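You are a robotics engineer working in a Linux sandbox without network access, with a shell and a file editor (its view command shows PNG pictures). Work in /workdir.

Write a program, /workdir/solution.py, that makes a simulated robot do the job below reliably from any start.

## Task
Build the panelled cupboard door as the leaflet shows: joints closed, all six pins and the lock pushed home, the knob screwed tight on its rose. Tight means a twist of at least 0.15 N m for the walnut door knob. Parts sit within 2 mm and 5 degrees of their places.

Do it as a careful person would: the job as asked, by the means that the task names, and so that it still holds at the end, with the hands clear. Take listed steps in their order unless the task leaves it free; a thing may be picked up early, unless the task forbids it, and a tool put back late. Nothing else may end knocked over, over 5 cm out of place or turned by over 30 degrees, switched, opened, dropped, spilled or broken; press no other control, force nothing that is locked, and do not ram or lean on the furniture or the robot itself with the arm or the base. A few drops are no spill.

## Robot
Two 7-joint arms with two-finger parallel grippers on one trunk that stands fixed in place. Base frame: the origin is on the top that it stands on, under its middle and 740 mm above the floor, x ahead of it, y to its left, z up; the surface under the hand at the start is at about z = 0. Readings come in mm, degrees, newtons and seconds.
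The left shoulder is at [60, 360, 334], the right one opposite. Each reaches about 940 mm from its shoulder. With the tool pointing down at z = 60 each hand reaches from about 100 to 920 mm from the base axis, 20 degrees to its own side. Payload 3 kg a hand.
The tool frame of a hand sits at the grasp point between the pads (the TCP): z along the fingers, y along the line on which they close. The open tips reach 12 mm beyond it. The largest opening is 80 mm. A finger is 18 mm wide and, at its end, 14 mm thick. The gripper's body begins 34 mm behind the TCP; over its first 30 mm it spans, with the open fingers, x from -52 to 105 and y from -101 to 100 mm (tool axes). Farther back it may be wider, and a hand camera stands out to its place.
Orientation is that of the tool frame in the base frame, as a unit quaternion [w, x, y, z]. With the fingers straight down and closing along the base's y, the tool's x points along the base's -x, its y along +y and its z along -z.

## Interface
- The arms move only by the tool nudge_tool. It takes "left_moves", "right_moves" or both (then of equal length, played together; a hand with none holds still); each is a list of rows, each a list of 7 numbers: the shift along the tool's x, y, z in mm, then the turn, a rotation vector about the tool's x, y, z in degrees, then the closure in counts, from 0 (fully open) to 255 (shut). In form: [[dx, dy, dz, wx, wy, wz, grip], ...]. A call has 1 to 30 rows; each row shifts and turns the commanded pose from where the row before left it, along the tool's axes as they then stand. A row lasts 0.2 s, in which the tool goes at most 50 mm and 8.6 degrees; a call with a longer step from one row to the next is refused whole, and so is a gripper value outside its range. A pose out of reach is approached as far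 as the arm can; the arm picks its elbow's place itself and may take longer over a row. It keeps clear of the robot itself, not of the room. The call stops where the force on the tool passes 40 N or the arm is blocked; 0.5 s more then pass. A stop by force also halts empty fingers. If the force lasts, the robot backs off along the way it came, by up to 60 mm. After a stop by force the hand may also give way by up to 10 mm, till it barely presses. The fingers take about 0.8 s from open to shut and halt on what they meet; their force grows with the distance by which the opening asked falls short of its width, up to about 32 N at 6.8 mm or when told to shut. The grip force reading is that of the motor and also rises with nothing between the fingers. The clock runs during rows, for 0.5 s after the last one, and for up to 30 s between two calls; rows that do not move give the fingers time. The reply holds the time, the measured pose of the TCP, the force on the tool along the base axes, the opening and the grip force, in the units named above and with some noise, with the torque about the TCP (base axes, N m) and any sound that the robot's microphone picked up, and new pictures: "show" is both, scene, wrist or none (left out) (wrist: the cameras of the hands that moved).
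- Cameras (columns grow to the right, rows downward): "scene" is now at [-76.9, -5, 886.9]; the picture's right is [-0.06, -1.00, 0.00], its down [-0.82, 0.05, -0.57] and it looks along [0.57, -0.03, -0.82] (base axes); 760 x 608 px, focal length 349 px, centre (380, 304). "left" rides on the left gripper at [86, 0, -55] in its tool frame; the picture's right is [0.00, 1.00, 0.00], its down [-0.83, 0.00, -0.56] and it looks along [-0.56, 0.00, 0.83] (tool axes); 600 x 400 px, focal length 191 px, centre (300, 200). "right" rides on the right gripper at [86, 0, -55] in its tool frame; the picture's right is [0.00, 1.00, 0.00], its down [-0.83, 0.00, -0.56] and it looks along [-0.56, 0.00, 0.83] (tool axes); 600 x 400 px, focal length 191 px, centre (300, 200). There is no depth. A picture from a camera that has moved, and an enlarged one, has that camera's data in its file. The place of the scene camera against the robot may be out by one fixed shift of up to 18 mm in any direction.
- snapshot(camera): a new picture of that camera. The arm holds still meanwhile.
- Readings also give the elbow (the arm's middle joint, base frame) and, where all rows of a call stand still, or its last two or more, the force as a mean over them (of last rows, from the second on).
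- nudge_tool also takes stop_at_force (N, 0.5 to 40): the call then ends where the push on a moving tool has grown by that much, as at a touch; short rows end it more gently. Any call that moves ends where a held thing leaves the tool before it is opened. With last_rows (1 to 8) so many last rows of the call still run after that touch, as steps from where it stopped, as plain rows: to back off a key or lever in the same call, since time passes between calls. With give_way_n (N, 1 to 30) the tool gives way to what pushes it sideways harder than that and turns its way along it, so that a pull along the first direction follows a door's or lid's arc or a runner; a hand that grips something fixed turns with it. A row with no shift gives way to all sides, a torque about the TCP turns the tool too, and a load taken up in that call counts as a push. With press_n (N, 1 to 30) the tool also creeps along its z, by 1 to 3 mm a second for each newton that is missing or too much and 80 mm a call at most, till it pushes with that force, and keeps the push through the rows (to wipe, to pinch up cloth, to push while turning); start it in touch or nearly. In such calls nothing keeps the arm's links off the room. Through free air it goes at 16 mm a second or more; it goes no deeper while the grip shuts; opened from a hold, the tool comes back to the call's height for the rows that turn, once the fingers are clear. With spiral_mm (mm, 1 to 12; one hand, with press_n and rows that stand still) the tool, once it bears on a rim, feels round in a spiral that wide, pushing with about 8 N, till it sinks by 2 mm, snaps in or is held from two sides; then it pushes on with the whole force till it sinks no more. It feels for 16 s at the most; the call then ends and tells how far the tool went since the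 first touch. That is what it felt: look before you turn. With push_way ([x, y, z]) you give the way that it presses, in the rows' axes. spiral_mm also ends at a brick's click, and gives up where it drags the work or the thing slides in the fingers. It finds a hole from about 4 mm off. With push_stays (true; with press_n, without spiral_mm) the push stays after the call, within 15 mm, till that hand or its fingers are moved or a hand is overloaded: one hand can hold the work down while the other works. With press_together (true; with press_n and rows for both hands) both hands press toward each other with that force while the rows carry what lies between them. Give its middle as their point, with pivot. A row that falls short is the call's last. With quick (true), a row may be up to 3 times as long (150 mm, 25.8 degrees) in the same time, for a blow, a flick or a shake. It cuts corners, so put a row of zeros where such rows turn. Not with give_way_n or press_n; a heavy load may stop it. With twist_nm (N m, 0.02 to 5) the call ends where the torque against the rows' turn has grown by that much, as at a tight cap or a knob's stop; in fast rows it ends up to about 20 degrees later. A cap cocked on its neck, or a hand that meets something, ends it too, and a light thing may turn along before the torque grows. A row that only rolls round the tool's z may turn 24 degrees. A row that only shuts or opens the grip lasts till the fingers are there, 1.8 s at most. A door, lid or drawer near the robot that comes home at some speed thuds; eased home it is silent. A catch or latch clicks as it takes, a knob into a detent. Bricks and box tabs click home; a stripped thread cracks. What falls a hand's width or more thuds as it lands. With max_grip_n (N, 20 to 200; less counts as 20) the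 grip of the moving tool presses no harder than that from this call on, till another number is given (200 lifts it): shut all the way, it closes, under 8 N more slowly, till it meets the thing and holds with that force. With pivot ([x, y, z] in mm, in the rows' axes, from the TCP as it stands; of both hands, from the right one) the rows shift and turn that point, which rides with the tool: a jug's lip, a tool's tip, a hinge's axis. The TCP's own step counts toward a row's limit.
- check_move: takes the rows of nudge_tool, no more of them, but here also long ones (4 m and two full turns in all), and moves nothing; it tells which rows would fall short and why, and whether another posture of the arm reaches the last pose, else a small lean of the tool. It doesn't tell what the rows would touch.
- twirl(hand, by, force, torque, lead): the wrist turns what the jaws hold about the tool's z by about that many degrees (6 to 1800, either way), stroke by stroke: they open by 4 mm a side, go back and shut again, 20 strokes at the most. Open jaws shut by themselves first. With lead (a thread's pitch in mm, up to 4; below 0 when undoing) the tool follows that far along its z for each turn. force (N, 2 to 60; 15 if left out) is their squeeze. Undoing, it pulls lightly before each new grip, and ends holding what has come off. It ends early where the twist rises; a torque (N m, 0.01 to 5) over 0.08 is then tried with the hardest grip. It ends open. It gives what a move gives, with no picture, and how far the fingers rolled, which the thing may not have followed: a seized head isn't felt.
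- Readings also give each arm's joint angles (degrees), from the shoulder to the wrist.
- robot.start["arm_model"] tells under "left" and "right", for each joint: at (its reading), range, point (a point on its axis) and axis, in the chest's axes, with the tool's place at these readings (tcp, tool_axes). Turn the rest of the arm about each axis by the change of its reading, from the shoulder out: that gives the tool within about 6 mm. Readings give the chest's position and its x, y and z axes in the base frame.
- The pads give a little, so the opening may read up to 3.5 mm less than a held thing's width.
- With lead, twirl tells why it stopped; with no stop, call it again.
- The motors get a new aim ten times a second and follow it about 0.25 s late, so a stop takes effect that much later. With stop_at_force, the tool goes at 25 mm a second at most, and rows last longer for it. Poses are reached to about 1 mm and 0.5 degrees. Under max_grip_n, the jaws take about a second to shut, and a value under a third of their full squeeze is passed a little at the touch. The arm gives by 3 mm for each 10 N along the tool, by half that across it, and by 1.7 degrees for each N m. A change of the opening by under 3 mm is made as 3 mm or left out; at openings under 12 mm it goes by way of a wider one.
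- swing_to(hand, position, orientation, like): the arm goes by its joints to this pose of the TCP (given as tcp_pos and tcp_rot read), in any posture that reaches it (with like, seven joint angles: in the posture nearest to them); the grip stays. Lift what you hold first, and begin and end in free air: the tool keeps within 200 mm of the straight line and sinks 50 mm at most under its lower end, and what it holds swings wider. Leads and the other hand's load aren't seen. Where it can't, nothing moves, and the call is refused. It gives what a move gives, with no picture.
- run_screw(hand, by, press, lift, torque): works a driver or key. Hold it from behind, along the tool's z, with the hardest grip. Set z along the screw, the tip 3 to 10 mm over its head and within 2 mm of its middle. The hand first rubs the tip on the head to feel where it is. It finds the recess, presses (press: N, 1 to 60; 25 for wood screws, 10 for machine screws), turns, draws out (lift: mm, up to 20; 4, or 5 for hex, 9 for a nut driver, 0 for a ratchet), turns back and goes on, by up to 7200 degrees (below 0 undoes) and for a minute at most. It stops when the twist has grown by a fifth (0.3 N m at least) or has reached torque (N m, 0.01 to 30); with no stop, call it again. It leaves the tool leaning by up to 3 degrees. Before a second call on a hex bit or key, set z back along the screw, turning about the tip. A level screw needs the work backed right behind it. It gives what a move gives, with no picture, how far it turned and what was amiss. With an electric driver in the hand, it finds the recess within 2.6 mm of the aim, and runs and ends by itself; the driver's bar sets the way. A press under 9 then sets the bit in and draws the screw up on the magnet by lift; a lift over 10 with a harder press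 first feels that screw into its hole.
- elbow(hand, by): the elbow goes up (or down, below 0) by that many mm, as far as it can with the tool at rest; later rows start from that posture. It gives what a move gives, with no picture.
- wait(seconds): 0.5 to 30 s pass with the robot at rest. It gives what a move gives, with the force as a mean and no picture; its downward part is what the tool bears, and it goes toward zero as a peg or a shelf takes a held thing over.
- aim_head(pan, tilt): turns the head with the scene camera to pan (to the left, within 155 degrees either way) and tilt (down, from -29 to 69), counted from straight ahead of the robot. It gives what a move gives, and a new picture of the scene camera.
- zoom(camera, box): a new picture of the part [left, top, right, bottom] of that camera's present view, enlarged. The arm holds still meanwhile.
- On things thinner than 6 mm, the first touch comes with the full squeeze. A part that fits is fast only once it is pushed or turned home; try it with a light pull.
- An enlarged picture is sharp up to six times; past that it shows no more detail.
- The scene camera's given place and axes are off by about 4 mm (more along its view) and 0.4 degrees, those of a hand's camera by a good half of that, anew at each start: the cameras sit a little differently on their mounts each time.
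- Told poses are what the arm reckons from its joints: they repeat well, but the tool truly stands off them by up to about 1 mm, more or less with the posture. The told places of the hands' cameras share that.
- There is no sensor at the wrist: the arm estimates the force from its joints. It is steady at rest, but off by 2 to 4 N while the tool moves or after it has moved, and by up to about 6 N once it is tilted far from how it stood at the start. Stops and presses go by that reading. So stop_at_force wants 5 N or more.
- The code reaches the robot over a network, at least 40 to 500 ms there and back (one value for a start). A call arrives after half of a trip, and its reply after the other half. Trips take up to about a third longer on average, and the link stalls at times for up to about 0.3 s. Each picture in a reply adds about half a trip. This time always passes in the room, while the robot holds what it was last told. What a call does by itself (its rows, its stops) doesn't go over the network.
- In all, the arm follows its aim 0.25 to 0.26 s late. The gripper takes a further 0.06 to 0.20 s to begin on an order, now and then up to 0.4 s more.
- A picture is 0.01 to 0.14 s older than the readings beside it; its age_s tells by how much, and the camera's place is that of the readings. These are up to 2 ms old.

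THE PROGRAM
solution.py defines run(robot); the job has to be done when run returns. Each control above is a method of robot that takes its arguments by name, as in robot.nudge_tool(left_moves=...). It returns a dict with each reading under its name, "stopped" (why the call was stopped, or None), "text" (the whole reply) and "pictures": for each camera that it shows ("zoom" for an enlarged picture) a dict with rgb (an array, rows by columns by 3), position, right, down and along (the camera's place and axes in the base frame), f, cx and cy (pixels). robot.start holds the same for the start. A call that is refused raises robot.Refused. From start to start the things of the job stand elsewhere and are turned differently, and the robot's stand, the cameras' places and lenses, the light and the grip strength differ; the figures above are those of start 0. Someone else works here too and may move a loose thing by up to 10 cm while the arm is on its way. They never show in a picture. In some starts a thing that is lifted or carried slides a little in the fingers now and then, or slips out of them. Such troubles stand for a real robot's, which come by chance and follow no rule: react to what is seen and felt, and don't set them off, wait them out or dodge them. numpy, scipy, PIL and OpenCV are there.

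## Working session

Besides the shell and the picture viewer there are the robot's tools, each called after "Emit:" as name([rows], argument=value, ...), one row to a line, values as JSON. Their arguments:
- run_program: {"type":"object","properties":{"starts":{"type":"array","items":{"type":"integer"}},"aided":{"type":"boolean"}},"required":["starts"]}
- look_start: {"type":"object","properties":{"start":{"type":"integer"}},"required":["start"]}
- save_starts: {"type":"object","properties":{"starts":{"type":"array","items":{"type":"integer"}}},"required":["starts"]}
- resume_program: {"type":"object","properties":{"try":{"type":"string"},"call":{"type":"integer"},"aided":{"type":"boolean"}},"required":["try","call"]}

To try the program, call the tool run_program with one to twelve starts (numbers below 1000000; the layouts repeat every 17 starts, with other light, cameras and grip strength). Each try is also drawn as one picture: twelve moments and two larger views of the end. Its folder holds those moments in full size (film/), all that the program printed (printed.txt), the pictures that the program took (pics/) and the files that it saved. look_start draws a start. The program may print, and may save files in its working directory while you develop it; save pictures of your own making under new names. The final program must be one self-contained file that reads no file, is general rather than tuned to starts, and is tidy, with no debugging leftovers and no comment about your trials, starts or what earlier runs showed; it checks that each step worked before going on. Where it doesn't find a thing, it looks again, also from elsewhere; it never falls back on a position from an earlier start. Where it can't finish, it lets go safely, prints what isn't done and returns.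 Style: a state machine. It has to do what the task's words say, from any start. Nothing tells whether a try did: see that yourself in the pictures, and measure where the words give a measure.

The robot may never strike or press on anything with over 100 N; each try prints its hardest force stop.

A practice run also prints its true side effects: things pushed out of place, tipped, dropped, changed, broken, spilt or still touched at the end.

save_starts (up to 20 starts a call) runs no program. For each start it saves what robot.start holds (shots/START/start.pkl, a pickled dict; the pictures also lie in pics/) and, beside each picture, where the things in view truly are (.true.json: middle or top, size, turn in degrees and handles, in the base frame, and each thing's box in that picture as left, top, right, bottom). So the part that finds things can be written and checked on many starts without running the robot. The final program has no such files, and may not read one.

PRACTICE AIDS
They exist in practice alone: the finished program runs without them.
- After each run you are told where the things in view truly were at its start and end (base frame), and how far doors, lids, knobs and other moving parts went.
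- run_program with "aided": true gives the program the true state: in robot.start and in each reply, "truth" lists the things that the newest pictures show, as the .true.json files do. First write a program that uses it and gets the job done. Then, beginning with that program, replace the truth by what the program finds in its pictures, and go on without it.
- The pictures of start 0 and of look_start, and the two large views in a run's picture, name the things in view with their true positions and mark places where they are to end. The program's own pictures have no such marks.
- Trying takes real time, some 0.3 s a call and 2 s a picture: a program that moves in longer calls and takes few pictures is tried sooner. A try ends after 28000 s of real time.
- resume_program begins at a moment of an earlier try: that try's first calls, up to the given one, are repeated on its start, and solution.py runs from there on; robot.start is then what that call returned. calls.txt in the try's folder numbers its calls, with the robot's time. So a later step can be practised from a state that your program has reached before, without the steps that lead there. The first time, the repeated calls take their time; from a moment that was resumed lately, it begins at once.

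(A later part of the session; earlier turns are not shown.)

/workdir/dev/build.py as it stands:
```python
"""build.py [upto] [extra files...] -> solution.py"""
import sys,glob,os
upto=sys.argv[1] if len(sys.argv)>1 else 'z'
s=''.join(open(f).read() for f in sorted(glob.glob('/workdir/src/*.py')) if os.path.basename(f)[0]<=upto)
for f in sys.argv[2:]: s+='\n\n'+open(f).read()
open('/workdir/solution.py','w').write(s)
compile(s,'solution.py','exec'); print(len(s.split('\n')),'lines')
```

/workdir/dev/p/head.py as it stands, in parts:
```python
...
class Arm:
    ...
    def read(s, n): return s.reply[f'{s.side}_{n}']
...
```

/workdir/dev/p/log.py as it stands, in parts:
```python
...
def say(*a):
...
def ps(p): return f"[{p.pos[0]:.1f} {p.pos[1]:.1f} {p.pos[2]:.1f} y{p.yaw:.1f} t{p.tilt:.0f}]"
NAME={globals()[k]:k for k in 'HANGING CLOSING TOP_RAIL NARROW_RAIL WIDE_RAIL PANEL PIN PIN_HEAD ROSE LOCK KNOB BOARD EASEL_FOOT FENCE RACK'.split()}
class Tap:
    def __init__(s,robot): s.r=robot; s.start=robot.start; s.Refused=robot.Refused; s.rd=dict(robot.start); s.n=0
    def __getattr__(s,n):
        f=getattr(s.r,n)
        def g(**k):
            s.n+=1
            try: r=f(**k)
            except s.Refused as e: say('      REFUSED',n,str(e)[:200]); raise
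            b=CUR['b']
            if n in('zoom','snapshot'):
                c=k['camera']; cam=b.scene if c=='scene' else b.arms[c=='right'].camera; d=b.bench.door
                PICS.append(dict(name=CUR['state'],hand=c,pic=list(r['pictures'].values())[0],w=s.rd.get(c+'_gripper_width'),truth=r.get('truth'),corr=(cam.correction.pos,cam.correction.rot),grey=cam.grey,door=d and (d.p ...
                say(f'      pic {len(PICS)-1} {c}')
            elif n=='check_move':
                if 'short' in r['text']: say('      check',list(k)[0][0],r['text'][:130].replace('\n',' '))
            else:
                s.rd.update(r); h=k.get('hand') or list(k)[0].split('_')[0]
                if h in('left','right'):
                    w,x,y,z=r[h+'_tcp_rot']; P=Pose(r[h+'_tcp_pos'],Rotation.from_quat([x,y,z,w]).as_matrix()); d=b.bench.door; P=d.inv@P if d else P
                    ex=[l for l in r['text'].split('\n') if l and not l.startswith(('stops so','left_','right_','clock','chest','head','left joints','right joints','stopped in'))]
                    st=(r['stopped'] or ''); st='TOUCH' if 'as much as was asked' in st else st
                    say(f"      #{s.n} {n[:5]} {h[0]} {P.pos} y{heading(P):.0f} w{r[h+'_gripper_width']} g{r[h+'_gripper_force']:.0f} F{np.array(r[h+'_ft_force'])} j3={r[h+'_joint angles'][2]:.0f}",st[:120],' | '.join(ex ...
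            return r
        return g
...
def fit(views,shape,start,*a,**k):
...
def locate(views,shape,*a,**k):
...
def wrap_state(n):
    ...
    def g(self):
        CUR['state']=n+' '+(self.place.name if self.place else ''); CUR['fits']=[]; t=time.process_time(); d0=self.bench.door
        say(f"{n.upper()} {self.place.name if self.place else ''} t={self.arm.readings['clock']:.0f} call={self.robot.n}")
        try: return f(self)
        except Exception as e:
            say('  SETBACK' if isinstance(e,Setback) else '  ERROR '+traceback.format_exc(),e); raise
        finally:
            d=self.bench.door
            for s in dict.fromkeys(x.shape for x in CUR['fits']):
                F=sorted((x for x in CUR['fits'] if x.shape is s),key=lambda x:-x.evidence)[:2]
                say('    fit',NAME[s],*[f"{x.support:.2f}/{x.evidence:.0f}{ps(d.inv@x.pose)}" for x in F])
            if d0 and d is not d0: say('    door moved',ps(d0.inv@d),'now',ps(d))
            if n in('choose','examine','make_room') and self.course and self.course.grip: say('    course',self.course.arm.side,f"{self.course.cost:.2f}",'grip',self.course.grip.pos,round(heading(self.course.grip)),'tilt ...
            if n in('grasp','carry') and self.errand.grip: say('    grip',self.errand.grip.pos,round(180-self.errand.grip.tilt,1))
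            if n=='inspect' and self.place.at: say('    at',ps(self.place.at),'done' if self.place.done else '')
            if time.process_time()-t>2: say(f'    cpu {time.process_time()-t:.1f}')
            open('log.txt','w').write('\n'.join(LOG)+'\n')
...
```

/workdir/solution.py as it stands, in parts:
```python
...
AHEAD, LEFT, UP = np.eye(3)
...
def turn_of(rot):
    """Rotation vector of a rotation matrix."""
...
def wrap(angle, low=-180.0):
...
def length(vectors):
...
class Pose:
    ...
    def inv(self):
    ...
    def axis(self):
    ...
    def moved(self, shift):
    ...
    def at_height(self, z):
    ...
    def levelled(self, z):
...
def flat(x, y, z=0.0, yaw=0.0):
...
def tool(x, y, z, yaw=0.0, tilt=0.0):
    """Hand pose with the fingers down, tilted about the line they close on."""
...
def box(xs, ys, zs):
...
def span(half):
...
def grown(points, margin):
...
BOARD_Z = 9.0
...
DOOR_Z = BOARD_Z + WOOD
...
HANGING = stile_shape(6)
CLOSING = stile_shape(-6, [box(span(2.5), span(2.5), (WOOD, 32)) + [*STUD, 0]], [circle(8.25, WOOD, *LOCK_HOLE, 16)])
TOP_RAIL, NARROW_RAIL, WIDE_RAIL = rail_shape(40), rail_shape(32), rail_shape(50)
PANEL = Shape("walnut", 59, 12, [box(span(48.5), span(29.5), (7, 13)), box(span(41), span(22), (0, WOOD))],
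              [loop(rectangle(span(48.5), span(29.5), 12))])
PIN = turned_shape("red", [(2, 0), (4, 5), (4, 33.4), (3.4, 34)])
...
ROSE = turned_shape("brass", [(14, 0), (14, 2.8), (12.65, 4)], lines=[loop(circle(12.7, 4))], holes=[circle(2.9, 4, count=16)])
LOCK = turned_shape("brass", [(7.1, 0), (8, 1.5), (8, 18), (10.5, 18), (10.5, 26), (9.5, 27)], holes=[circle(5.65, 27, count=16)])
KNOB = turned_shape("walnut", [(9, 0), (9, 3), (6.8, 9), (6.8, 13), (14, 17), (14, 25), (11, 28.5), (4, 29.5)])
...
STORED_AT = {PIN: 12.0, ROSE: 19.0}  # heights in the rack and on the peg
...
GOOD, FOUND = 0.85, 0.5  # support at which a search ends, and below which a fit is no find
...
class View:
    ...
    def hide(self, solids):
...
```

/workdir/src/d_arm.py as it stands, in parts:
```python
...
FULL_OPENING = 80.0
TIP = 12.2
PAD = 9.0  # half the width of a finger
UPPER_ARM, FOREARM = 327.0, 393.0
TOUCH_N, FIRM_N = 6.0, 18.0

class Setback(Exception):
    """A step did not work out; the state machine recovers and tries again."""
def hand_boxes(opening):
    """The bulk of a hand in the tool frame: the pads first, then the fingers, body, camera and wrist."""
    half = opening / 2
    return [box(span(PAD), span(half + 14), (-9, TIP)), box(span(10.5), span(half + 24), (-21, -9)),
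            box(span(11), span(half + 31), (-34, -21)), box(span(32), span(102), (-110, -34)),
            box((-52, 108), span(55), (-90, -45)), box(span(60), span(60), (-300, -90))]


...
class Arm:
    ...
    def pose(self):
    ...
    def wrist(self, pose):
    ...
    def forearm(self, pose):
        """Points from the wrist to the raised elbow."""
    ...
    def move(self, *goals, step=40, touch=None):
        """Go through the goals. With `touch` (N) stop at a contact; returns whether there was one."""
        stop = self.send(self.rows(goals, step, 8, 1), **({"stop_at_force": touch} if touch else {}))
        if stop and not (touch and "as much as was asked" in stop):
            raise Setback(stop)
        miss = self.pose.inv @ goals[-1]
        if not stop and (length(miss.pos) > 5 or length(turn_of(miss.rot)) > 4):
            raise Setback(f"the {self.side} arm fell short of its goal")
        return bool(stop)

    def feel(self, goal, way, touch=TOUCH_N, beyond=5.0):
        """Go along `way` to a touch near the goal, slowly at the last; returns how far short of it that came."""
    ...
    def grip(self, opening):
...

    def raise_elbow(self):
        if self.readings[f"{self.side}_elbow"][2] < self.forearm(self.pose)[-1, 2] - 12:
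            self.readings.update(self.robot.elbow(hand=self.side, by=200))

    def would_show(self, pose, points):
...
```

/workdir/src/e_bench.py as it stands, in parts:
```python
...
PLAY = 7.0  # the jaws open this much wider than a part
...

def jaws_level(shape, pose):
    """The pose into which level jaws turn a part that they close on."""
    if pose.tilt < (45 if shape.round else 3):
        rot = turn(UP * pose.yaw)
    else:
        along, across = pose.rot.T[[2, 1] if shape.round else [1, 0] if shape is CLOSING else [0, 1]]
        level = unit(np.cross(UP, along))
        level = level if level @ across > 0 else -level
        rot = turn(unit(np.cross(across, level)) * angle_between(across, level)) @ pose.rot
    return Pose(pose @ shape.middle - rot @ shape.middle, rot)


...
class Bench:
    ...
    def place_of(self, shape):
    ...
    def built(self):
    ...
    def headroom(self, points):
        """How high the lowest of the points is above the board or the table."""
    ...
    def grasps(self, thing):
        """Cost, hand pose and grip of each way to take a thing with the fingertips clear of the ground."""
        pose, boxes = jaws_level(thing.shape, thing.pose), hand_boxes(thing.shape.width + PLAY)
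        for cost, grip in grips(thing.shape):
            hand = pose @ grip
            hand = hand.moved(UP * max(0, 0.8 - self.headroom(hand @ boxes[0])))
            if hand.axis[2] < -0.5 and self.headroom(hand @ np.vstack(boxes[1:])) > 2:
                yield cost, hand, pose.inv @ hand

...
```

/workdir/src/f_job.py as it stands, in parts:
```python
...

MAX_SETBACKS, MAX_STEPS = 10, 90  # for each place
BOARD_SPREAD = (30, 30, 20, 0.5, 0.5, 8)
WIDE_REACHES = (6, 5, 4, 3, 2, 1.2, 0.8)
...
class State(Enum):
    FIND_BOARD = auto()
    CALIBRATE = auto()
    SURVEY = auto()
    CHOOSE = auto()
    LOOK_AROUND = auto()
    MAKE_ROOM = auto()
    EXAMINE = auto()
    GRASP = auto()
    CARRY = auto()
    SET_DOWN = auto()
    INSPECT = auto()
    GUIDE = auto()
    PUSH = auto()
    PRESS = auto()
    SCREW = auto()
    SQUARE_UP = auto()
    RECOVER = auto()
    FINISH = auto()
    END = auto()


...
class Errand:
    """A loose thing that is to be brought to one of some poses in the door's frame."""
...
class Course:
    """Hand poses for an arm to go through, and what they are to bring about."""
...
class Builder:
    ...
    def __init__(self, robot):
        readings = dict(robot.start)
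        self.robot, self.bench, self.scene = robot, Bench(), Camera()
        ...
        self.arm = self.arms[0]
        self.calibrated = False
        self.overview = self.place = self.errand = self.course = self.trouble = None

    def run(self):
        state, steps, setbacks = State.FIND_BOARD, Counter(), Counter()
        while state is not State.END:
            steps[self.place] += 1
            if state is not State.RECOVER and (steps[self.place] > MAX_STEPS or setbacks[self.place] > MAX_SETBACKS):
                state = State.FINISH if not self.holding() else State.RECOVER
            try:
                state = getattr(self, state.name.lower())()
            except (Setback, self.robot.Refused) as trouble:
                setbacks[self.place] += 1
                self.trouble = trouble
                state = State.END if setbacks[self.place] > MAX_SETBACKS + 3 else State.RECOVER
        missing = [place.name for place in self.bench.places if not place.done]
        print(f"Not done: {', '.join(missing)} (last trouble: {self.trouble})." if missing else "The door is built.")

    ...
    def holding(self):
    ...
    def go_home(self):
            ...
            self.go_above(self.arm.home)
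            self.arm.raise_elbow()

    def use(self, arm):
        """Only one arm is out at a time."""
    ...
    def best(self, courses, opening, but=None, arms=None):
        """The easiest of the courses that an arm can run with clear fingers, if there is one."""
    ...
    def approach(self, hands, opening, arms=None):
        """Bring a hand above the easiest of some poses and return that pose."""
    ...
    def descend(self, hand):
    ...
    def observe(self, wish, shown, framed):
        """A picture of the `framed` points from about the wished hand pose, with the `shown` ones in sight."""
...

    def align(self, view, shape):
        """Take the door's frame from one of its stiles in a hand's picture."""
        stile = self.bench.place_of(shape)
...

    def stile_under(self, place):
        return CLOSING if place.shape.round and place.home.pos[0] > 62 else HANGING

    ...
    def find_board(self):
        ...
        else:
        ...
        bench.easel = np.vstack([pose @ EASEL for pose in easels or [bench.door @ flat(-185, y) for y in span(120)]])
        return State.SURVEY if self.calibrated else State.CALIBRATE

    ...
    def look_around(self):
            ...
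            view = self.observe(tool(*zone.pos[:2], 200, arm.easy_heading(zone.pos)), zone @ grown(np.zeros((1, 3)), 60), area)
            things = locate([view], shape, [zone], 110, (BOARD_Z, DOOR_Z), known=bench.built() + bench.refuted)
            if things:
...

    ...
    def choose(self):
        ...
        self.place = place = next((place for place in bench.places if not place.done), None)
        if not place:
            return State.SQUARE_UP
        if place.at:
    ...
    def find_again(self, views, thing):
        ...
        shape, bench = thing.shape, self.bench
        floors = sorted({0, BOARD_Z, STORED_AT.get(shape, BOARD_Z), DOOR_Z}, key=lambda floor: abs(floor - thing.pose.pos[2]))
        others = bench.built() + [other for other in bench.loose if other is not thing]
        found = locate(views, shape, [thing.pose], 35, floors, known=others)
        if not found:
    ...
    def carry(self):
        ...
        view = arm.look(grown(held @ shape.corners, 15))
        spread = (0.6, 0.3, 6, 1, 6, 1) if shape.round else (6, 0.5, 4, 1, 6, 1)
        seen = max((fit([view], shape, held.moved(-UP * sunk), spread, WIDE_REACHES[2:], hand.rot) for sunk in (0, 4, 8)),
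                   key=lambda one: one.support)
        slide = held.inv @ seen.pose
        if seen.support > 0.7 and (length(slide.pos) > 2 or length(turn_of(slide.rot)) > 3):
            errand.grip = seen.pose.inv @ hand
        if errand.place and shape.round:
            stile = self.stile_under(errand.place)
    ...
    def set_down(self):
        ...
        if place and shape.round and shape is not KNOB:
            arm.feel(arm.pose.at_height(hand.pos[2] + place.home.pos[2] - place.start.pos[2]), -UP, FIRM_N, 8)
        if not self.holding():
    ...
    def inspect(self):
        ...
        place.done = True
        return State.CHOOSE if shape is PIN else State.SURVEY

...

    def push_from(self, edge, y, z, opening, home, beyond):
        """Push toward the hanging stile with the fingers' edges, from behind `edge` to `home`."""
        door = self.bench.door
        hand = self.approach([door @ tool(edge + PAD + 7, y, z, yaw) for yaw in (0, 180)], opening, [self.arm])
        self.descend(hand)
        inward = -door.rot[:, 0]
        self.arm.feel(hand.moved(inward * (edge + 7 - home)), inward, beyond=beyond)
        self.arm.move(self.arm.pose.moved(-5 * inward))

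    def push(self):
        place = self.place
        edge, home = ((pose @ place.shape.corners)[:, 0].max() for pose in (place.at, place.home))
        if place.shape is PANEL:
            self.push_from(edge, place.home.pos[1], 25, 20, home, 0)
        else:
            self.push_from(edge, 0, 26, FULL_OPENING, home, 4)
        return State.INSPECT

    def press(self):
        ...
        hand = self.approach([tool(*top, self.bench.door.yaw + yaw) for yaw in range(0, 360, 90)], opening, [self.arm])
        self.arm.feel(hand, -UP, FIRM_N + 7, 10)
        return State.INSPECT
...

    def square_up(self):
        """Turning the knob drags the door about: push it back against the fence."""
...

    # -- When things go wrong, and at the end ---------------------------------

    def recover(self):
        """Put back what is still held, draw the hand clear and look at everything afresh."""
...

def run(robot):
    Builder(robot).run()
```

View /workdir/tmp/a.png

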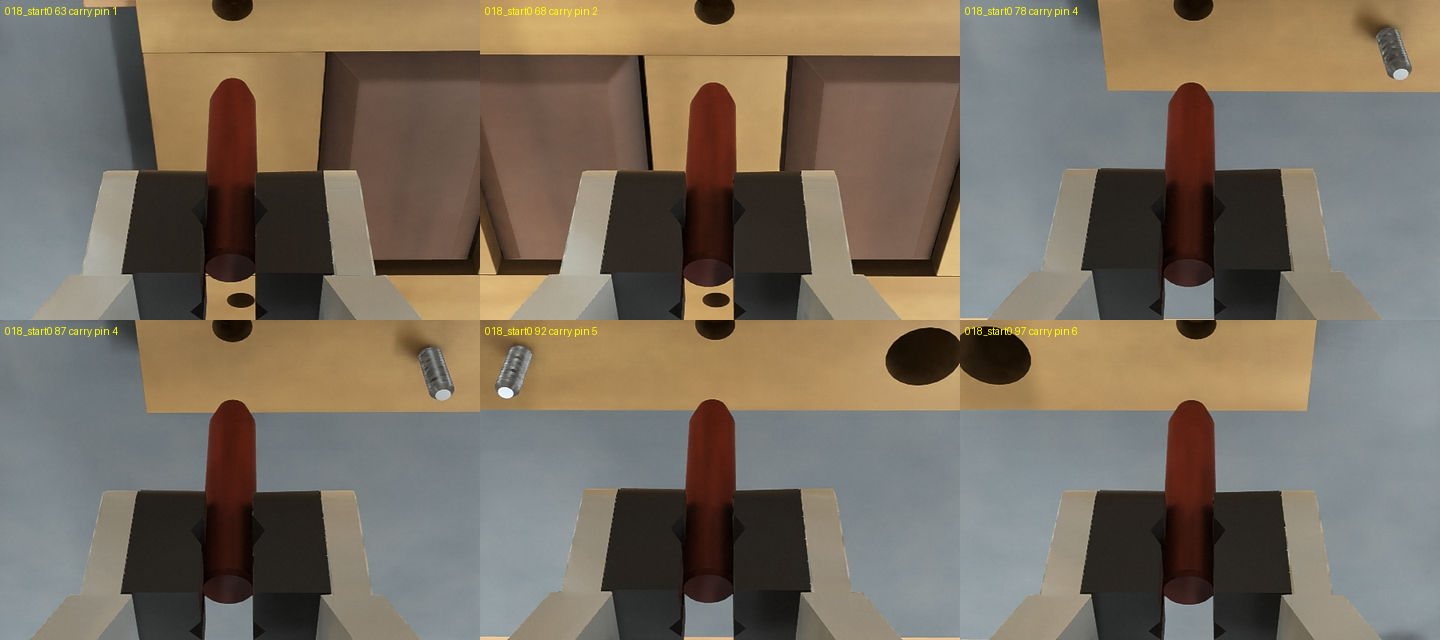

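```bash
cd /workdir && python3 - <<'E'
import re
def sub(f,a,b,n=1):
    s=open(f).read(); assert s.count(a)>=1,(f,a); s=s.replace(a,b) if n==0 else s.replace(a,b,n); open(f,'w').write(s)
D='src/d_arm.py';E_='src/e_bench.py';F='src/f_job.py'
sub(D,'''    """The bulk of a hand in the tool frame: the pads first, then the fingers, body, camera and wrist."""
    half = opening / 2
    return [box(span(PAD), span(half + 14), (-9, TIP)), box(span(10.5), span(half + 24), (-21, -9)),
            box(span(11), span(half + 31), (-34, -21)), box(span(32), span(102), (-110, -34)),
            box((-52, 108), span(55), (-90, -45)), box(span(60), span(60), (-300, -90))]''',
'''    """The bulk of a hand in the tool frame: the two pads first, then the fingers, body, camera and wrist."""
    half = opening / 2
    pad = box(span(PAD), (half, half + 14), (-9, TIP))
    return [pad, pad * [1, -1, 1], box(span(10.5), span(half + 24), (-21, -9)),
            box(span(11), span(half + 31), (-34, -21)), box(span(32), span(102), (-110, -34)),
            box((-52, 108), span(55), (-90, -45)), box(span(60), span(60), (-300, -90))]''')
sub(D,'''        if not stop and (length(miss.pos) > 5 or length(turn_of(miss.rot)) > 4):''','''        if not touch and (length(miss.pos) > 10 or length(turn_of(miss.rot)) > 5):''')
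sub(D,'''    def raise_elbow(self):
        if self.readings[f"{self.side}_elbow"][2] < self.forearm(self.pose)[-1, 2] - 12:
            self.readings.update(self.robot.elbow(hand=self.side, by=200))
''','''    def untwist(self):
        """At home, undo the twist that the upper arm gathers on its ways."""
        if abs(self.readings[f"{self.side}_joint angles"][2]) > 30:
            place, rot = (list(self.readings[f"{self.side}_tcp_{key}"]) for key in ("pos", "rot"))
            self.readings.update(self.robot.swing_to(hand=self.side, position=place, orientation=rot, like=HOME_JOINTS))
''')
sub(D,'TOUCH_N, FIRM_N = 6.0, 18.0','TOUCH_N, FIRM_N = 6.0, 25.0\nHOME_JOINTS = [-18, -27, 0, 148, 0, 58, -18]')
sub(E_,'''            hand = hand.moved(UP * max(0, 0.8 - self.headroom(hand @ boxes[0])))
            if hand.axis[2] < -0.5 and self.headroom(hand @ np.vstack(boxes[1:])) > 2:''','''            hand = hand.moved(UP * max(0, 0.8 - self.headroom(hand @ np.vstack(boxes[:2]))))
            if hand.axis[2] < -0.5 and self.headroom(hand @ np.vstack(boxes[2:])) > 2:''')
sub(F,'MAX_SETBACKS, MAX_STEPS = 10, 90  # for each place','MAX_STEPS = 100  # for each place')
sub(F,'''        state, steps, setbacks = State.FIND_BOARD, Counter(), Counter()
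        while state is not State.END:
            steps[self.place] += 1
            if state is not State.RECOVER and (steps[self.place] > MAX_STEPS or setbacks[self.place] > MAX_SETBACKS):
                state = State.FINISH if not self.holding() else State.RECOVER
            try:
                state = getattr(self, state.name.lower())()
            except (Setback, self.robot.Refused) as trouble:
                setbacks[self.place] += 1
                self.trouble = trouble
                state = State.END if setbacks[self.place] > MAX_SETBACKS + 3 else State.RECOVER
        missing = [place.name for place in self.bench.places if not place.done]
''','''        state, steps = State.FIND_BOARD, Counter()
        while state is not State.END:
            steps[self.place] += 1
            if steps[self.place] > MAX_STEPS and not self.holding():
                state = State.FINISH
            try:
                state = getattr(self, state.name.lower())()
            except (Setback, self.robot.Refused) as trouble:
                self.trouble = trouble
                state = State.END if state is State.FINISH else State.RECOVER
        missing = [place.name for place in self.bench.places if not place.done] + ["squaring up"] * (not self.square)
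''')
sub(F,"        self.calibrated = False\n","        self.calibrated = self.square = False\n")
sub(F,"self.arm.raise_elbow()","self.arm.untwist()")
sub(F,'''things = locate([view], shape, [zone], 110, (BOARD_Z, DOOR_Z), known=bench.built() + bench.refuted)''',
'''things = locate([view], shape, [zone], 110, floors(shape), known=bench.built() + bench.refuted)''')
sub(F,'''        floors = sorted({0, BOARD_Z, STORED_AT.get(shape, BOARD_Z), DOOR_Z}, key=lambda floor: abs(floor - thing.pose.pos[2]))
        others = bench.built() + [other for other in bench.loose if other is not thing]
        found = locate(views, shape, [thing.pose], 35, floors, known=others)''','''        others = bench.built() + [other for other in bench.loose if other is not thing]
        found = locate(views, shape, [thing.pose], 35, floors(shape, thing.pose.pos[2]), known=others)''')
sub(E_,'''def jaws_level(''','''def floors(shape, near=BOARD_Z):
    """The heights at which a part may rest, the nearest first."""
    return sorted({0, BOARD_Z, STORED_AT.get(shape, BOARD_Z), DOOR_Z}, key=lambda floor: abs(floor - near))


def jaws_level(''')
sub(F,'''        if not place:
            return State.SQUARE_UP''','''        if not place:
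            return State.BACK_UP''')
sub(F,"    SQUARE_UP = auto()\n","    BACK_UP = auto()\n    SQUARE_UP = auto()\n")
sub(F,'''        spread = (0.6, 0.3, 6, 1, 6, 1) if shape.round else (6, 0.5, 4, 1, 6, 1)
        seen = max((fit([view], shape, held.moved(-UP * sunk), spread, WIDE_REACHES[2:], hand.rot) for sunk in (0, 4, 8)),
                   key=lambda one: one.support)
        slide = held.inv @ seen.pose
        if seen.support > 0.7 and (length(slide.pos) > 2 or length(turn_of(slide.rot)) > 3):
            errand.grip = seen.pose.inv @ hand
''','''        spread = (0.6, 0.3, 6, 0.5, 0.5, 1) if shape.round else (6, 0.5, 4, 1, 6, 1)
        unmoved = fit([view], shape, held, (0.3,) * 6, WIDE_REACHES[-2:])
        seen = max((fit([view], shape, held.moved(-UP * sunk), spread, WIDE_REACHES[2:], hand.rot) for sunk in (0, 4, 8)),
                   key=lambda one: one.support)
        if seen.support > max(0.7, unmoved.support + 0.15):
            errand.grip = seen.pose.inv @ hand
''')
sub(F,'''arm.feel(arm.pose.at_height(hand.pos[2] + place.home.pos[2] - place.start.pos[2]), -UP, FIRM_N, 8)''','''arm.feel(arm.pose.at_height(hand.pos[2] + place.home.pos[2] - place.start.pos[2]), -UP, beyond=2)''')
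sub(F,"        return State.CHOOSE if shape is PIN else State.SURVEY","        return State.SURVEY")
sub(F,'''    def push_from(self, edge, y, z, opening, home, beyond):
        """Push toward the hanging stile with the fingers' edges, from behind `edge` to `home`."""
        door = self.bench.door
        hand = self.approach([door @ tool(edge + PAD + 7, y, z, yaw) for yaw in (0, 180)], opening, [self.arm])
        self.descend(hand)
        inward = -door.rot[:, 0]
        self.arm.feel(hand.moved(inward * (edge + 7 - home)), inward, beyond=beyond)
        self.arm.move(self.arm.pose.moved(-5 * inward))

    def push(self):
        place = self.place
        edge, home = ((pose @ place.shape.corners)[:, 0].max() for pose in (place.at, place.home))
        if place.shape is PANEL:
            self.push_from(edge, place.home.pos[1], 25, 20, home, 0)
        else:
            self.push_from(edge, 0, 26, FULL_OPENING, home, 4)
        return State.INSPECT
''','''    def push_part(self, place, frame, opening, beyond):
        """Push a part home with the fingers' edges, against the x axis of a frame given in the door's."""
        edge, home = ((frame.inv @ pose @ place.shape.corners)[:, 0].max() for pose in (place.at, place.home))
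        frame = self.bench.door @ frame
        hand = self.approach([frame @ tool(edge + PAD + 7, 0, 0, yaw) for yaw in (0, 180)], opening, [self.arm])
        self.descend(hand)
        inward = -frame.rot[:, 0]
        self.arm.feel(hand.moved(inward * (edge + 7 - home)), inward, beyond=beyond)
        self.arm.move(self.arm.pose.moved(-5 * inward))

    def push(self):
        place = self.place
        opening, beyond = (20, 1) if place.shape is PANEL else (FULL_OPENING, 4)
        self.push_part(place, place.home.at_height(25), opening, beyond)
        return State.INSPECT
''')
sub(F,"self.arm.feel(hand, -UP, FIRM_N + 7, 10)","self.arm.feel(hand, -UP, FIRM_N, 10)")
s=open(F).read()
a=s.index('    def square_up(self):'); b=s.index('    # -- When things go wrong')
s=s[:a]+'''    def measure_door(self):
        """See where the closing stile stands against the hanging stile."""
        bench, closing = self.bench, self.bench.place_of(CLOSING)
        stops = [(100, 0, 175), (160, 0, 70), (124, -125, 70), (124, 125, 70)]
        course = self.best([Course(0, [bench.door @ tool(*stop, yaw) for stop in stops]) for yaw in (0, 180)], 40)
        self.use(course.arm if course else self.arm)
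        both = bench.door @ np.vstack([HANGING.corners, closing.home @ CLOSING.corners])
        view = self.observe(course.hands[0] if course else bench.door @ tool(*stops[0]), both, grown(both, 10))
        self.align(view, HANGING)
        closing.at = bench.door.inv @ self.find_stile(view, closing)
        return closing

    def back_up(self):
        """Pins and knob drag the door about: push it back against the fence."""
        self.push_part(self.measure_door(), flat(0, 10, 34), 20, 10)
        return State.SQUARE_UP

    def square_up(self):
        """The joints have some play: push the closing stile along until the door is square."""
        closing = self.measure_door()
        aside = closing.at.pos[1]
        self.square = abs(aside) < 0.6
        if self.square:
            return State.FINISH
        self.push_part(closing, closing.home.at_height(25) @ flat(0, 0, 0, 90 * np.sign(aside)), 0, 0.3)
        return State.SQUARE_UP

'''+s[b:]
a=s.index('    def align(self'); b=s.index('    def stile_under')
s=s[:a]+'''    def find_stile(self, view, stile):
        expected = self.bench.door @ stile.at
        seen = fit([view], stile.shape, expected, (4, 4, 1.5, 0.5, 0.5, 2), WIDE_REACHES)
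        if seen.support < 0.6:
            seen = max([seen, *locate([view], stile.shape, [expected], 30)], key=lambda one: one.support)
        if seen.support < FOUND or abs(wrap(seen.pose.yaw - expected.yaw)) > 20:
            raise Setback(f"the {stile.name} is not where it was")
        return seen.pose.levelled(seen.pose.pos[2])

    def align(self, view, shape):
        """Take the door's frame from one of its stiles in a hand's picture."""
        stile = self.bench.place_of(shape)
        for thing in self.bench.built():
            if thing.shape.round:
                view.hide([thing.pose @ solid for solid in thing.shape.solids])
        self.bench.door = self.find_stile(view, stile) @ stile.at.inv

'''+s[b:]
a=s.index('    def recover(self):'); b=s.index('def run(robot)')
s=s[:a]+'''    def let_go(self):
        """Lower what is held until it bears, and open the jaws."""
        arm, errand = self.arm, self.errand
        held = self.holding() and errand.grip
        if errand:
            errand.grip = None
        if held:
            arm.feel(arm.pose.at_height(held.pos[2]), -UP)
        if arm.closure == 255:
            arm.grip(arm.opening + PLAY)

    def recover(self):
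        """Put back what is still held and look at everything afresh."""
        errand = self.errand
        if self.holding() and not errand.returning:
            origin = self.bench.door.inv @ jaws_level(errand.thing.shape, errand.thing.pose)
            self.errand = Errand(errand.thing, [origin], grip=errand.grip, returning=True)
            return State.CARRY
        self.let_go()
        return State.FIND_BOARD

    def finish(self):
        self.let_go()
        self.go_home()
        return State.END


'''+s[b:]
open(F,'w').write(s)

L='dev/p/log.py'
sub(L,'''                say(f'      pic {len(PICS)-1} {c}')''','''                say(f'      pic {len(PICS)-1} {c}')
                if r.get('truth') and d and c!='scene' and b.place:
                    sh=b.errand.thing.shape if CUR['state'].startswith(('examine','carry')) else b.place.shape
                    P=b.arm.pose.pos; T=[t for t in r['truth'] if KEY[sh] in t['name']]
                    if T:
                        t=min(T,key=lambda t:length((np.array(t['centre'])-P)[:2])); say(f"    true {(d.inv@np.array(t['centre'],float))[:2]} z{t['foot_top_z']} y{wrap(t['yaw']-90-d.yaw):.0f} t{t['tilt']}")''')
sub(L,"class Tap:","KEY={TOP_RAIL:'top door',NARROW_RAIL:'narrow door',WIDE_RAIL:'wide door',CLOSING:'closing',HANGING:'hanging',PANEL:'walnut panel',PIN:'joint pin',ROSE:'rose',LOCK:'lock',KNOB:'door knob'}\nclass Tap:")
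sub(L,'''j3={r[h+'_joint angles'][2]:.0f}"''','''j3={r[h+'_joint angles'][2]:.0f} e{r[h+'_elbow'][2]:.0f}"''')
sub(L,"if n=='inspect' and self.place.at:","if n in('back_up','square_up'): say('    closing at',ps(self.bench.place_of(CLOSING).at))\n            if n=='inspect' and self.place.at:")
E
python3 dev/build.py z dev/p/log.py; python3 -m pyflakes solution.py 2>/dev/null | head; cat runs/018_start0/printed.txt | tail -5 | cut -c1-200
```

```text
1627 lines
MAKE_ROOM rose t=924 call=604 -> SETBACK a part lies where it cannot be taken
MAKE_ROOM rose t=982 call=620 -> SETBACK a part lies where it cannot be taken
MAKE_ROOM rose t=1000 call=631 -> SETBACK a part lies where it cannot be taken
MAKE_ROOM rose t=1024 call=649 -> SETBACK a part lies where it cannot be taken
clock 1030 calls 651 pics 166 real 814 cpu 113
```

Emit:
run_program(starts=[0,1,2,9], aided=true)

```text
start 0: the program ran to its end; ended at 1234 s after 764 calls; force stops 0; side effects: none; picture: runs/019_start0/film.png
truly, at the start (base frame, mm): top door rail middle [480.0, -217.0, 19.0], turned -87.0 degrees; narrow door rail middle [480.0, -140.0, 19.0], turned 88.0 degrees; wide door rail middle [425.0, -343.0, 19.0], turned -169.0 degrees; raised walnut panel middle [423.0, 252.0, 19.0], turned -67.0 degrees; raised walnut panel middle [509.0, 362.0, 19.0], turned 82.0 degrees; closing stile middle [662.0, -324.0, 25.0], turned 62.0 degrees; red joint pin middle [562.0, 225.0, 29.0], turned 90.0 degrees; red joint pin middle [562.0, 267.0, 29.0], turned 90.0 degrees; red joint pin middle [562.0, 309.0, 29.0], turned 90.0 degrees; red joint pin middle [604.0, 225.0, 29.0], turned 90.0 degrees; red joint pin middle [604.0, 267.0, 29.0], turned 90.0 degrees; red joint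 pin middle [604.0, 309.0, 29.0], turned 90.0 degrees; brass lock barrel middle [729.0, 204.0, 14.0], turned -127.0 degrees; brass knob rose middle [672.0, 245.0, 21.0], turned 90.0 degrees; walnut door knob middle [669.0, 426.0, 24.0], turned 119.0 degrees; cupboard door kit board middle [550.0, 45.0, 12.0], turned 90.0 degrees
truly, at the end (base frame, mm): top door rail middle [505.0, -42.0, 19.0], turned 92.0 degrees; narrow door rail middle [504.0, 42.0, 19.0], turned 92.0 degrees; wide door rail middle [502.0, 131.0, 19.0], turned 92.0 degrees; raised walnut panel middle [502.0, 82.0, 19.0], turned -88.0 degrees; raised walnut panel middle [504.0, 3.0, 19.0], turned 92.0 degrees; closing stile middle [566.0, 50.0, 25.0], turned 91.0 degrees; red joint pin middle [446.0, 129.0, 29.0], turned 88.0 degrees; red joint pin middle [449.0, -44.0, 29.0], turned 57.0 degrees; red joint pin middle [587.0, 251.0, 27.0], turned 83.0 degrees; red joint pin middle [561.0, -40.0, 29.0], turned 81.0 degrees; red joint pin middle [560.0, 44.0, 29.0], turned 91.0 degrees; red joint pin middle [447.0, 40.0, 29.0], turned 86.0 degrees; brass lock barrel middle [729.0, 204.0, 14.0], turned -127.0 degrees; brass knob rose middle [671.0, 245.0, 21.0], turned 90.0 degrees; walnut door knob middle [668.0, 426.0, 24.0], turned 119.0 degrees
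Not done: pin 6, rose, lock, knob, squaring up (last trouble: a part lies where it cannot be taken).
CARRY top rail t=175 call=97 -> SETBACK stopped in row 16 (right hand): the held thing left the tool; the commanded pose i
CARRY pin 4 t=790 call=471 -> SETBACK stopped in row 10 (left hand): the held thing left the tool; the commanded pose is
SET_DOWN pin 5 t=877 call=528 -> SETBACK the part did not go down to its place
MAKE_ROOM pin 6 t=1015 call=608 -> SETBACK a part lies where it cannot be taken
MAKE_ROOM pin 6 t=1015 call=613 -> SETBACK a part lies where it cannot be taken
MAKE_ROOM pin 6 t=1015 call=618 -> SETBACK a part lies where it cannot be taken
MAKE_ROOM pin 6 t=1015 call=623 -> SETBACK a part lies where it cannot be taken
MAKE_ROOM pin 6 t=1015 call=628 -> SETBACK a part lies where it cannot be taken
MAKE_ROOM pin 6 t=1015 call=633 -> SETBACK a part lies where it cannot be taken
MAKE_ROOM pin 6 t=1015 call=638 -> SETBACK a part lies where it cannot be taken
MAKE_ROOM pin 6 t=1015 call=643 -> SETBACK a part lies where it cannot be taken
MAKE_ROOM pin 6 t=1015 call=648 -> SETBACK a part lies where it cannot be taken
MAKE_ROOM pin 6 t=1079 call=660 -> SETBACK a part lies where it cannot be taken
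MAKE_ROOM pin 6 t=1103 call=677 -> SETBACK a part lies where it cannot be taken
MAKE_ROOM pin 6 t=1110 call=684 -> SETBACK a part lies where it cannot be taken
MAKE_ROOM pin 6 t=1110 call=689 -> SETBACK a part lies where it cannot be taken
MAKE_ROOM pin 6 t=1141 call=704 -> SETBACK a part lies where it cannot be taken
MAKE_ROOM pin 6 t=1170 call=722 -> SETBACK a part lies where it cannot be taken
MAKE_ROOM pin 6 t=1196 call=739 -> SETBACK a part lies where it cannot be taken
MAKE_ROOM pin 6 t=1221 call=756 -> SETBACK a part lies where it cannot be taken
clock 1230 calls 764 pics 220 real 1061 cpu 187

start 1: the program ran to its end; ended at 1660 s after 917 calls; force stops 0; side effects: none; picture: runs/019_start1/film.png
truly, at the start (base frame, mm): top door rail middle [480.0, -217.0, 19.0], turned -87.0 degrees; narrow door rail middle [480.0, -140.0, 19.0], turned 88.0 degrees; wide door rail middle [479.0, -373.0, 19.0], turned -62.0 degrees; raised walnut panel middle [417.0, 249.0, 19.0], turned 111.0 degrees; raised walnut panel middle [458.0, 350.0, 19.0], turned 86.0 degrees; closing stile middle [629.0, 31.0, 25.0], turned -87.0 degrees; red joint pin middle [562.0, 225.0, 29.0], turned 90.0 degrees; red joint pin middle [562.0, 267.0, 29.0], turned 90.0 degrees; red joint pin middle [562.0, 309.0, 29.0], turned 90.0 degrees; red joint pin middle [604.0, 225.0, 29.0], turned 90.0 degrees; red joint pin middle [604.0, 267.0, 29.0], turned 90.0 degrees; red joint pin middle [604.0, 309.0, 29.0], turned 90.0 degrees; brass lock barrel middle [716.0, 175.0, 23.0], turned -89.0 degrees; brass knob rose middle [672.0, 245.0, 21.0], turned 90.0 degrees; walnut door knob middle [640.0, 444.0, 24.0], turned 173.0 degrees; cupboard door kit board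 middle [550.0, 45.0, 12.0], turned 90.0 degrees
truly, at the end (base frame, mm): top door rail middle [506.0, -41.0, 19.0], turned 93.0 degrees; narrow door rail middle [504.0, 43.0, 19.0], turned 93.0 degrees; wide door rail middle [502.0, 132.0, 19.0], turned 93.0 degrees; raised walnut panel middle [501.0, 83.0, 19.0], turned 92.0 degrees; raised walnut panel middle [503.0, 3.0, 19.0], turned 92.0 degrees; closing stile middle [566.0, 51.0, 25.0], turned 92.0 degrees; red joint pin middle [449.0, -44.0, 29.0], turned 58.0 degrees; red joint pin middle [562.0, -38.0, 29.0], turned 103.0 degrees; red joint pin middle [447.0, 41.0, 29.0], turned 81.0 degrees; red joint pin middle [445.0, 130.0, 29.0], turned 81.0 degrees; red joint pin middle [560.0, 45.0, 29.0], turned 103.0 degrees; red joint pin middle [558.0, 134.0, 29.0], turned 103.0 degrees; brass lock barrel middle [568.0, 91.0, 25.0], turned -90.0 degrees; brass knob rose middle [570.0, 4.0, 31.0], turned 91.0 degrees; walnut door knob middle [569.0, 4.0, 48.0], turned 110.0 degrees
Not done: knob, squaring up (last trouble: the knob did not come tight).
SCREW knob t=991 call=630 -> SETBACK the knob did not come tight
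SCREW knob t=1158 call=645 -> SETBACK the knob did not come tight
SCREW knob t=1191 call=663 -> SETBACK the knob did not come tight
SCREW knob t=1224 call=681 -> SETBACK the knob did not come tight
SCREW knob t=1256 call=699 -> SETBACK the knob did not come tight
SCREW knob t=1290 call=717 -> SETBACK the knob did not come tight
SCREW knob t=1323 call=735 -> SETBACK the knob did not come tight
SCREW knob t=1356 call=753 -> SETBACK the knob did not come tight
SCREW knob t=1389 call=771 -> SETBACK the knob did not come tight
SCREW knob t=1422 call=789 -> SETBACK the knob did not come tight
SCREW knob t=1455 call=807 -> SETBACK the knob did not come tight
SCREW knob t=1488 call=825 -> SETBACK the knob did not come tight
SCREW knob t=1521 call=843 -> SETBACK the knob did not come tight
SCREW knob t=1554 call=861 -> SETBACK the knob did not come tight
SCREW knob t=1588 call=879 -> SETBACK the knob did not come tight
SCREW knob t=1621 call=897 -> SETBACK the knob did not come tight
clock 1660 calls 917 pics 220 real 1408 cpu 106

start 2: the program ran to its end; ended at 1475 s after 944 calls; force stops 1, the hardest at 40 N; side effects: none; picture: runs/019_start2/film.png
truly, at the start (base frame, mm): top door rail middle [430.0, -267.0, 19.0], turned -87.0 degrees; narrow door rail middle [430.0, -190.0, 19.0], turned 88.0 degrees; wide door rail middle [351.0, -399.0, 19.0], turned 31.0 degrees; raised walnut panel middle [431.0, 198.0, 19.0], turned 64.0 degrees; raised walnut panel middle [365.0, 308.0, 19.0], turned -80.0 degrees; closing stile middle [578.0, -346.0, 25.0], turned 106.0 degrees; red joint pin middle [512.0, 175.0, 29.0], turned 90.0 degrees; red joint pin middle [512.0, 217.0, 29.0], turned 90.0 degrees; red joint pin middle [512.0,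 259.0, 29.0], turned 90.0 degrees; red joint pin middle [554.0, 175.0, 29.0], turned 90.0 degrees; red joint pin middle [554.0, 217.0, 29.0], turned 90.0 degrees; red joint pin middle [554.0, 259.0, 29.0], turned 90.0 degrees; brass lock barrel middle [566.0, 312.0, 23.0], turned 3.0 degrees; brass knob rose middle [622.0, 195.0, 21.0], turned 90.0 degrees; walnut door knob middle [509.0, 413.0, 24.0], turned -90.0 degrees; cupboard door kit board middle [500.0, -5.0, 12.0], turned 90.0 degrees
truly, at the end (base frame, mm): top door rail middle [452.0, -94.0, 19.0], turned 90.0 degrees; narrow door rail middle [452.0, -10.0, 19.0], turned 90.0 degrees; wide door rail middle [451.0, 79.0, 19.0], turned 90.0 degrees; raised walnut panel middle [452.0, 30.0, 19.0], turned 90.0 degrees; raised walnut panel middle [452.0, -50.0, 19.0], turned -90.0 degrees; closing stile middle [514.0, -4.0, 25.0], turned 91.0 degrees; red joint pin middle [395.0, -10.0, 29.0], turned 57.0 degrees; red joint pin middle [395.0, -94.0, 29.0], turned 34.0 degrees; red joint pin middle [507.0, 80.0, 29.0], turned 80.0 degrees; red joint pin middle [509.0, -93.0, 29.0], turned 100.0 degrees; red joint pin middle [395.0, 79.0, 29.0], turned 79.0 degrees; red joint pin middle [508.0, -9.0, 29.0], turned 80.0 degrees; brass lock barrel middle [516.0, 36.0, 25.0], turned -90.0 degrees; brass knob rose middle [517.0, -51.0, 31.0], turned 60.0 degrees; walnut door knob middle [516.0, -51.0, 48.0], turned -127.0 degrees
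Not done: knob, squaring up (last trouble: the knob did not come tight).
GUIDE lower panel t=341 call=244 -> SETBACK the jaws did not close on the lower panel
INSPECT lower panel t=354 call=257 -> SETBACK the lower panel is not at its place
SCREW knob t=870 call=659 -> SETBACK the knob did not come tight
SCREW knob t=1033 call=674 -> SETBACK stopped in row 4 (right hand): the force on the tool passed its limit at 40 N (the
SCREW knob t=1043 call=688 -> SETBACK the knob did not come tight
SCREW knob t=1071 call=706 -> SETBACK the knob did not come tight
SCREW knob t=1099 call=724 -> SETBACK the knob did not come tight
SCREW knob t=1126 call=742 -> SETBACK the knob did not come tight
SCREW knob t=1154 call=760 -> SETBACK the knob did not come tight
SCREW knob t=1182 call=778 -> SETBACK the knob did not come tight
SCREW knob t=1212 call=797 -> SETBACK the knob did not come tight
SCREW knob t=1257 call=815 -> SETBACK the knob did not come tight
SCREW knob t=1284 call=833 -> SETBACK the knob did not come tight
SCREW knob t=1333 call=851 -> SETBACK the knob did not come tight
SCREW knob t=1360 call=869 -> SETBACK the knob did not come tight
SCREW knob t=1387 call=887 -> SETBACK the knob did not come tight
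SCREW knob t=1414 call=905 -> SETBACK the knob did not come tight
SCREW knob t=1444 call=924 -> SETBACK the knob did not come tight
clock 1475 calls 944 pics 231 real 1363 cpu 118

start 9: the program ran to its end; ended at 1585 s after 982 calls; force stops 0; side effects: none; picture: runs/019_start9/film.png
truly, at the start (base frame, mm): top door rail middle [272.0, -146.0, 19.0], turned 41.0 degrees; narrow door rail middle [311.0, -85.0, 19.0], turned 43.0 degrees; wide door rail middle [177.0, -168.0, 19.0], turned -138.0 degrees; raised walnut panel middle [568.0, 203.0, 19.0], turned 48.0 degrees; raised walnut panel middle [642.0, 277.0, 19.0], turned 41.0 degrees; closing stile middle [397.0, -241.0, 25.0], turned 67.0 degrees; red joint pin middle [627.0, 116.0, 29.0], turned 45.0 degrees; red joint pin middle [657.0, 145.0, 29.0], turned 45.0 degrees; red joint pin middle [687.0, 175.0, 29.0], turned 45.0 degrees; red joint pin middle [657.0, 86.0, 29.0], turned 45.0 degrees; red joint pin middle [687.0, 116.0, 29.0], turned 45.0 degrees; red joint pin middle [716.0, 145.0, 29.0], turned 45.0 degrees; brass lock barrel middle [613.0, 56.0, 23.0], turned -43.0 degrees; brass knob rose middle [719.0, 52.0, 21.0], turned 45.0 degrees; walnut door knob middle [747.0, 224.0, 24.0], turned -113.0 degrees; cupboard door kit board middle [491.0, -3.0, 12.0], turned 45.0 degrees
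truly, at the end (base frame, mm): top door rail middle [395.0, -33.0, 19.0], turned 45.0 degrees; narrow door rail middle [454.0, 26.0, 19.0], turned 45.0 degrees; wide door rail middle [517.0, 89.0, 19.0], turned 45.0 degrees; raised walnut panel middle [482.0, 54.0, 19.0], turned 45.0 degrees; raised walnut panel middle [425.0, -1.0, 19.0], turned 44.0 degrees; closing stile middle [501.0, -15.0, 25.0], turned 45.0 degrees; red joint pin middle [556.0, 50.0, 29.0], turned 57.0 degrees; red joint pin middle [355.0, 7.0, 29.0], turned 11.0 degrees; red joint pin middle [478.0, 129.0, 29.0], turned 34.0 degrees; red joint pin middle [434.0, -74.0, 29.0], turned 34.0 degrees; red joint pin middle [415.0, 66.0, 29.0], turned 34.0 degrees; red joint pin middle [494.0, -14.0, 29.0], turned 12.0 degrees; brass lock barrel middle [531.0, 12.0, 25.0], turned -134.0 degrees; brass knob rose middle [469.0, -50.0, 31.0], turned 46.0 degrees; walnut door knob middle [470.0, -49.0, 48.0], turned -176.0 degrees; cupboard door leaflet middle [239.0, 173.0, 133.0], turned 41.0 degrees
Not done: knob, squaring up (last trouble: the knob did not come tight).
PUSH closing stile t=481 call=358 -> SETBACK the fingers met something on their way down
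INSPECT closing stile t=493 call=370 -> SETBACK the closing stile is not at its place
SCREW knob t=952 call=693 -> SETBACK the knob did not come tight
SCREW knob t=1119 call=708 -> SETBACK the knob did not come tight
SCREW knob t=1149 call=726 -> SETBACK the knob did not come tight
SCREW knob t=1179 call=744 -> SETBACK the knob did not come tight
SCREW knob t=1209 call=762 -> SETBACK the knob did not come tight
SCREW knob t=1240 call=780 -> SETBACK the knob did not come tight
SCREW knob t=1270 call=798 -> SETBACK the knob did not come tight
SCREW knob t=1300 call=816 -> SETBACK the knob did not come tight
SCREW knob t=1330 call=834 -> SETBACK the knob did not come tight
SCREW knob t=1360 call=852 -> SETBACK the knob did not come tight
SCREW knob t=1393 call=871 -> SETBACK the knob did not come tight
SCREW knob t=1423 call=889 -> SETBACK the knob did not come tight
SCREW knob t=1453 call=907 -> SETBACK the knob did not come tight
SCREW knob t=1484 call=925 -> SETBACK the knob did not come tight
SCREW knob t=1515 call=943 -> SETBACK the knob did not come tight
SCREW knob t=1546 call=961 -> SETBACK the knob did not come tight
clock 1585 calls 982 pics 229 real 1396 cpu 114
```

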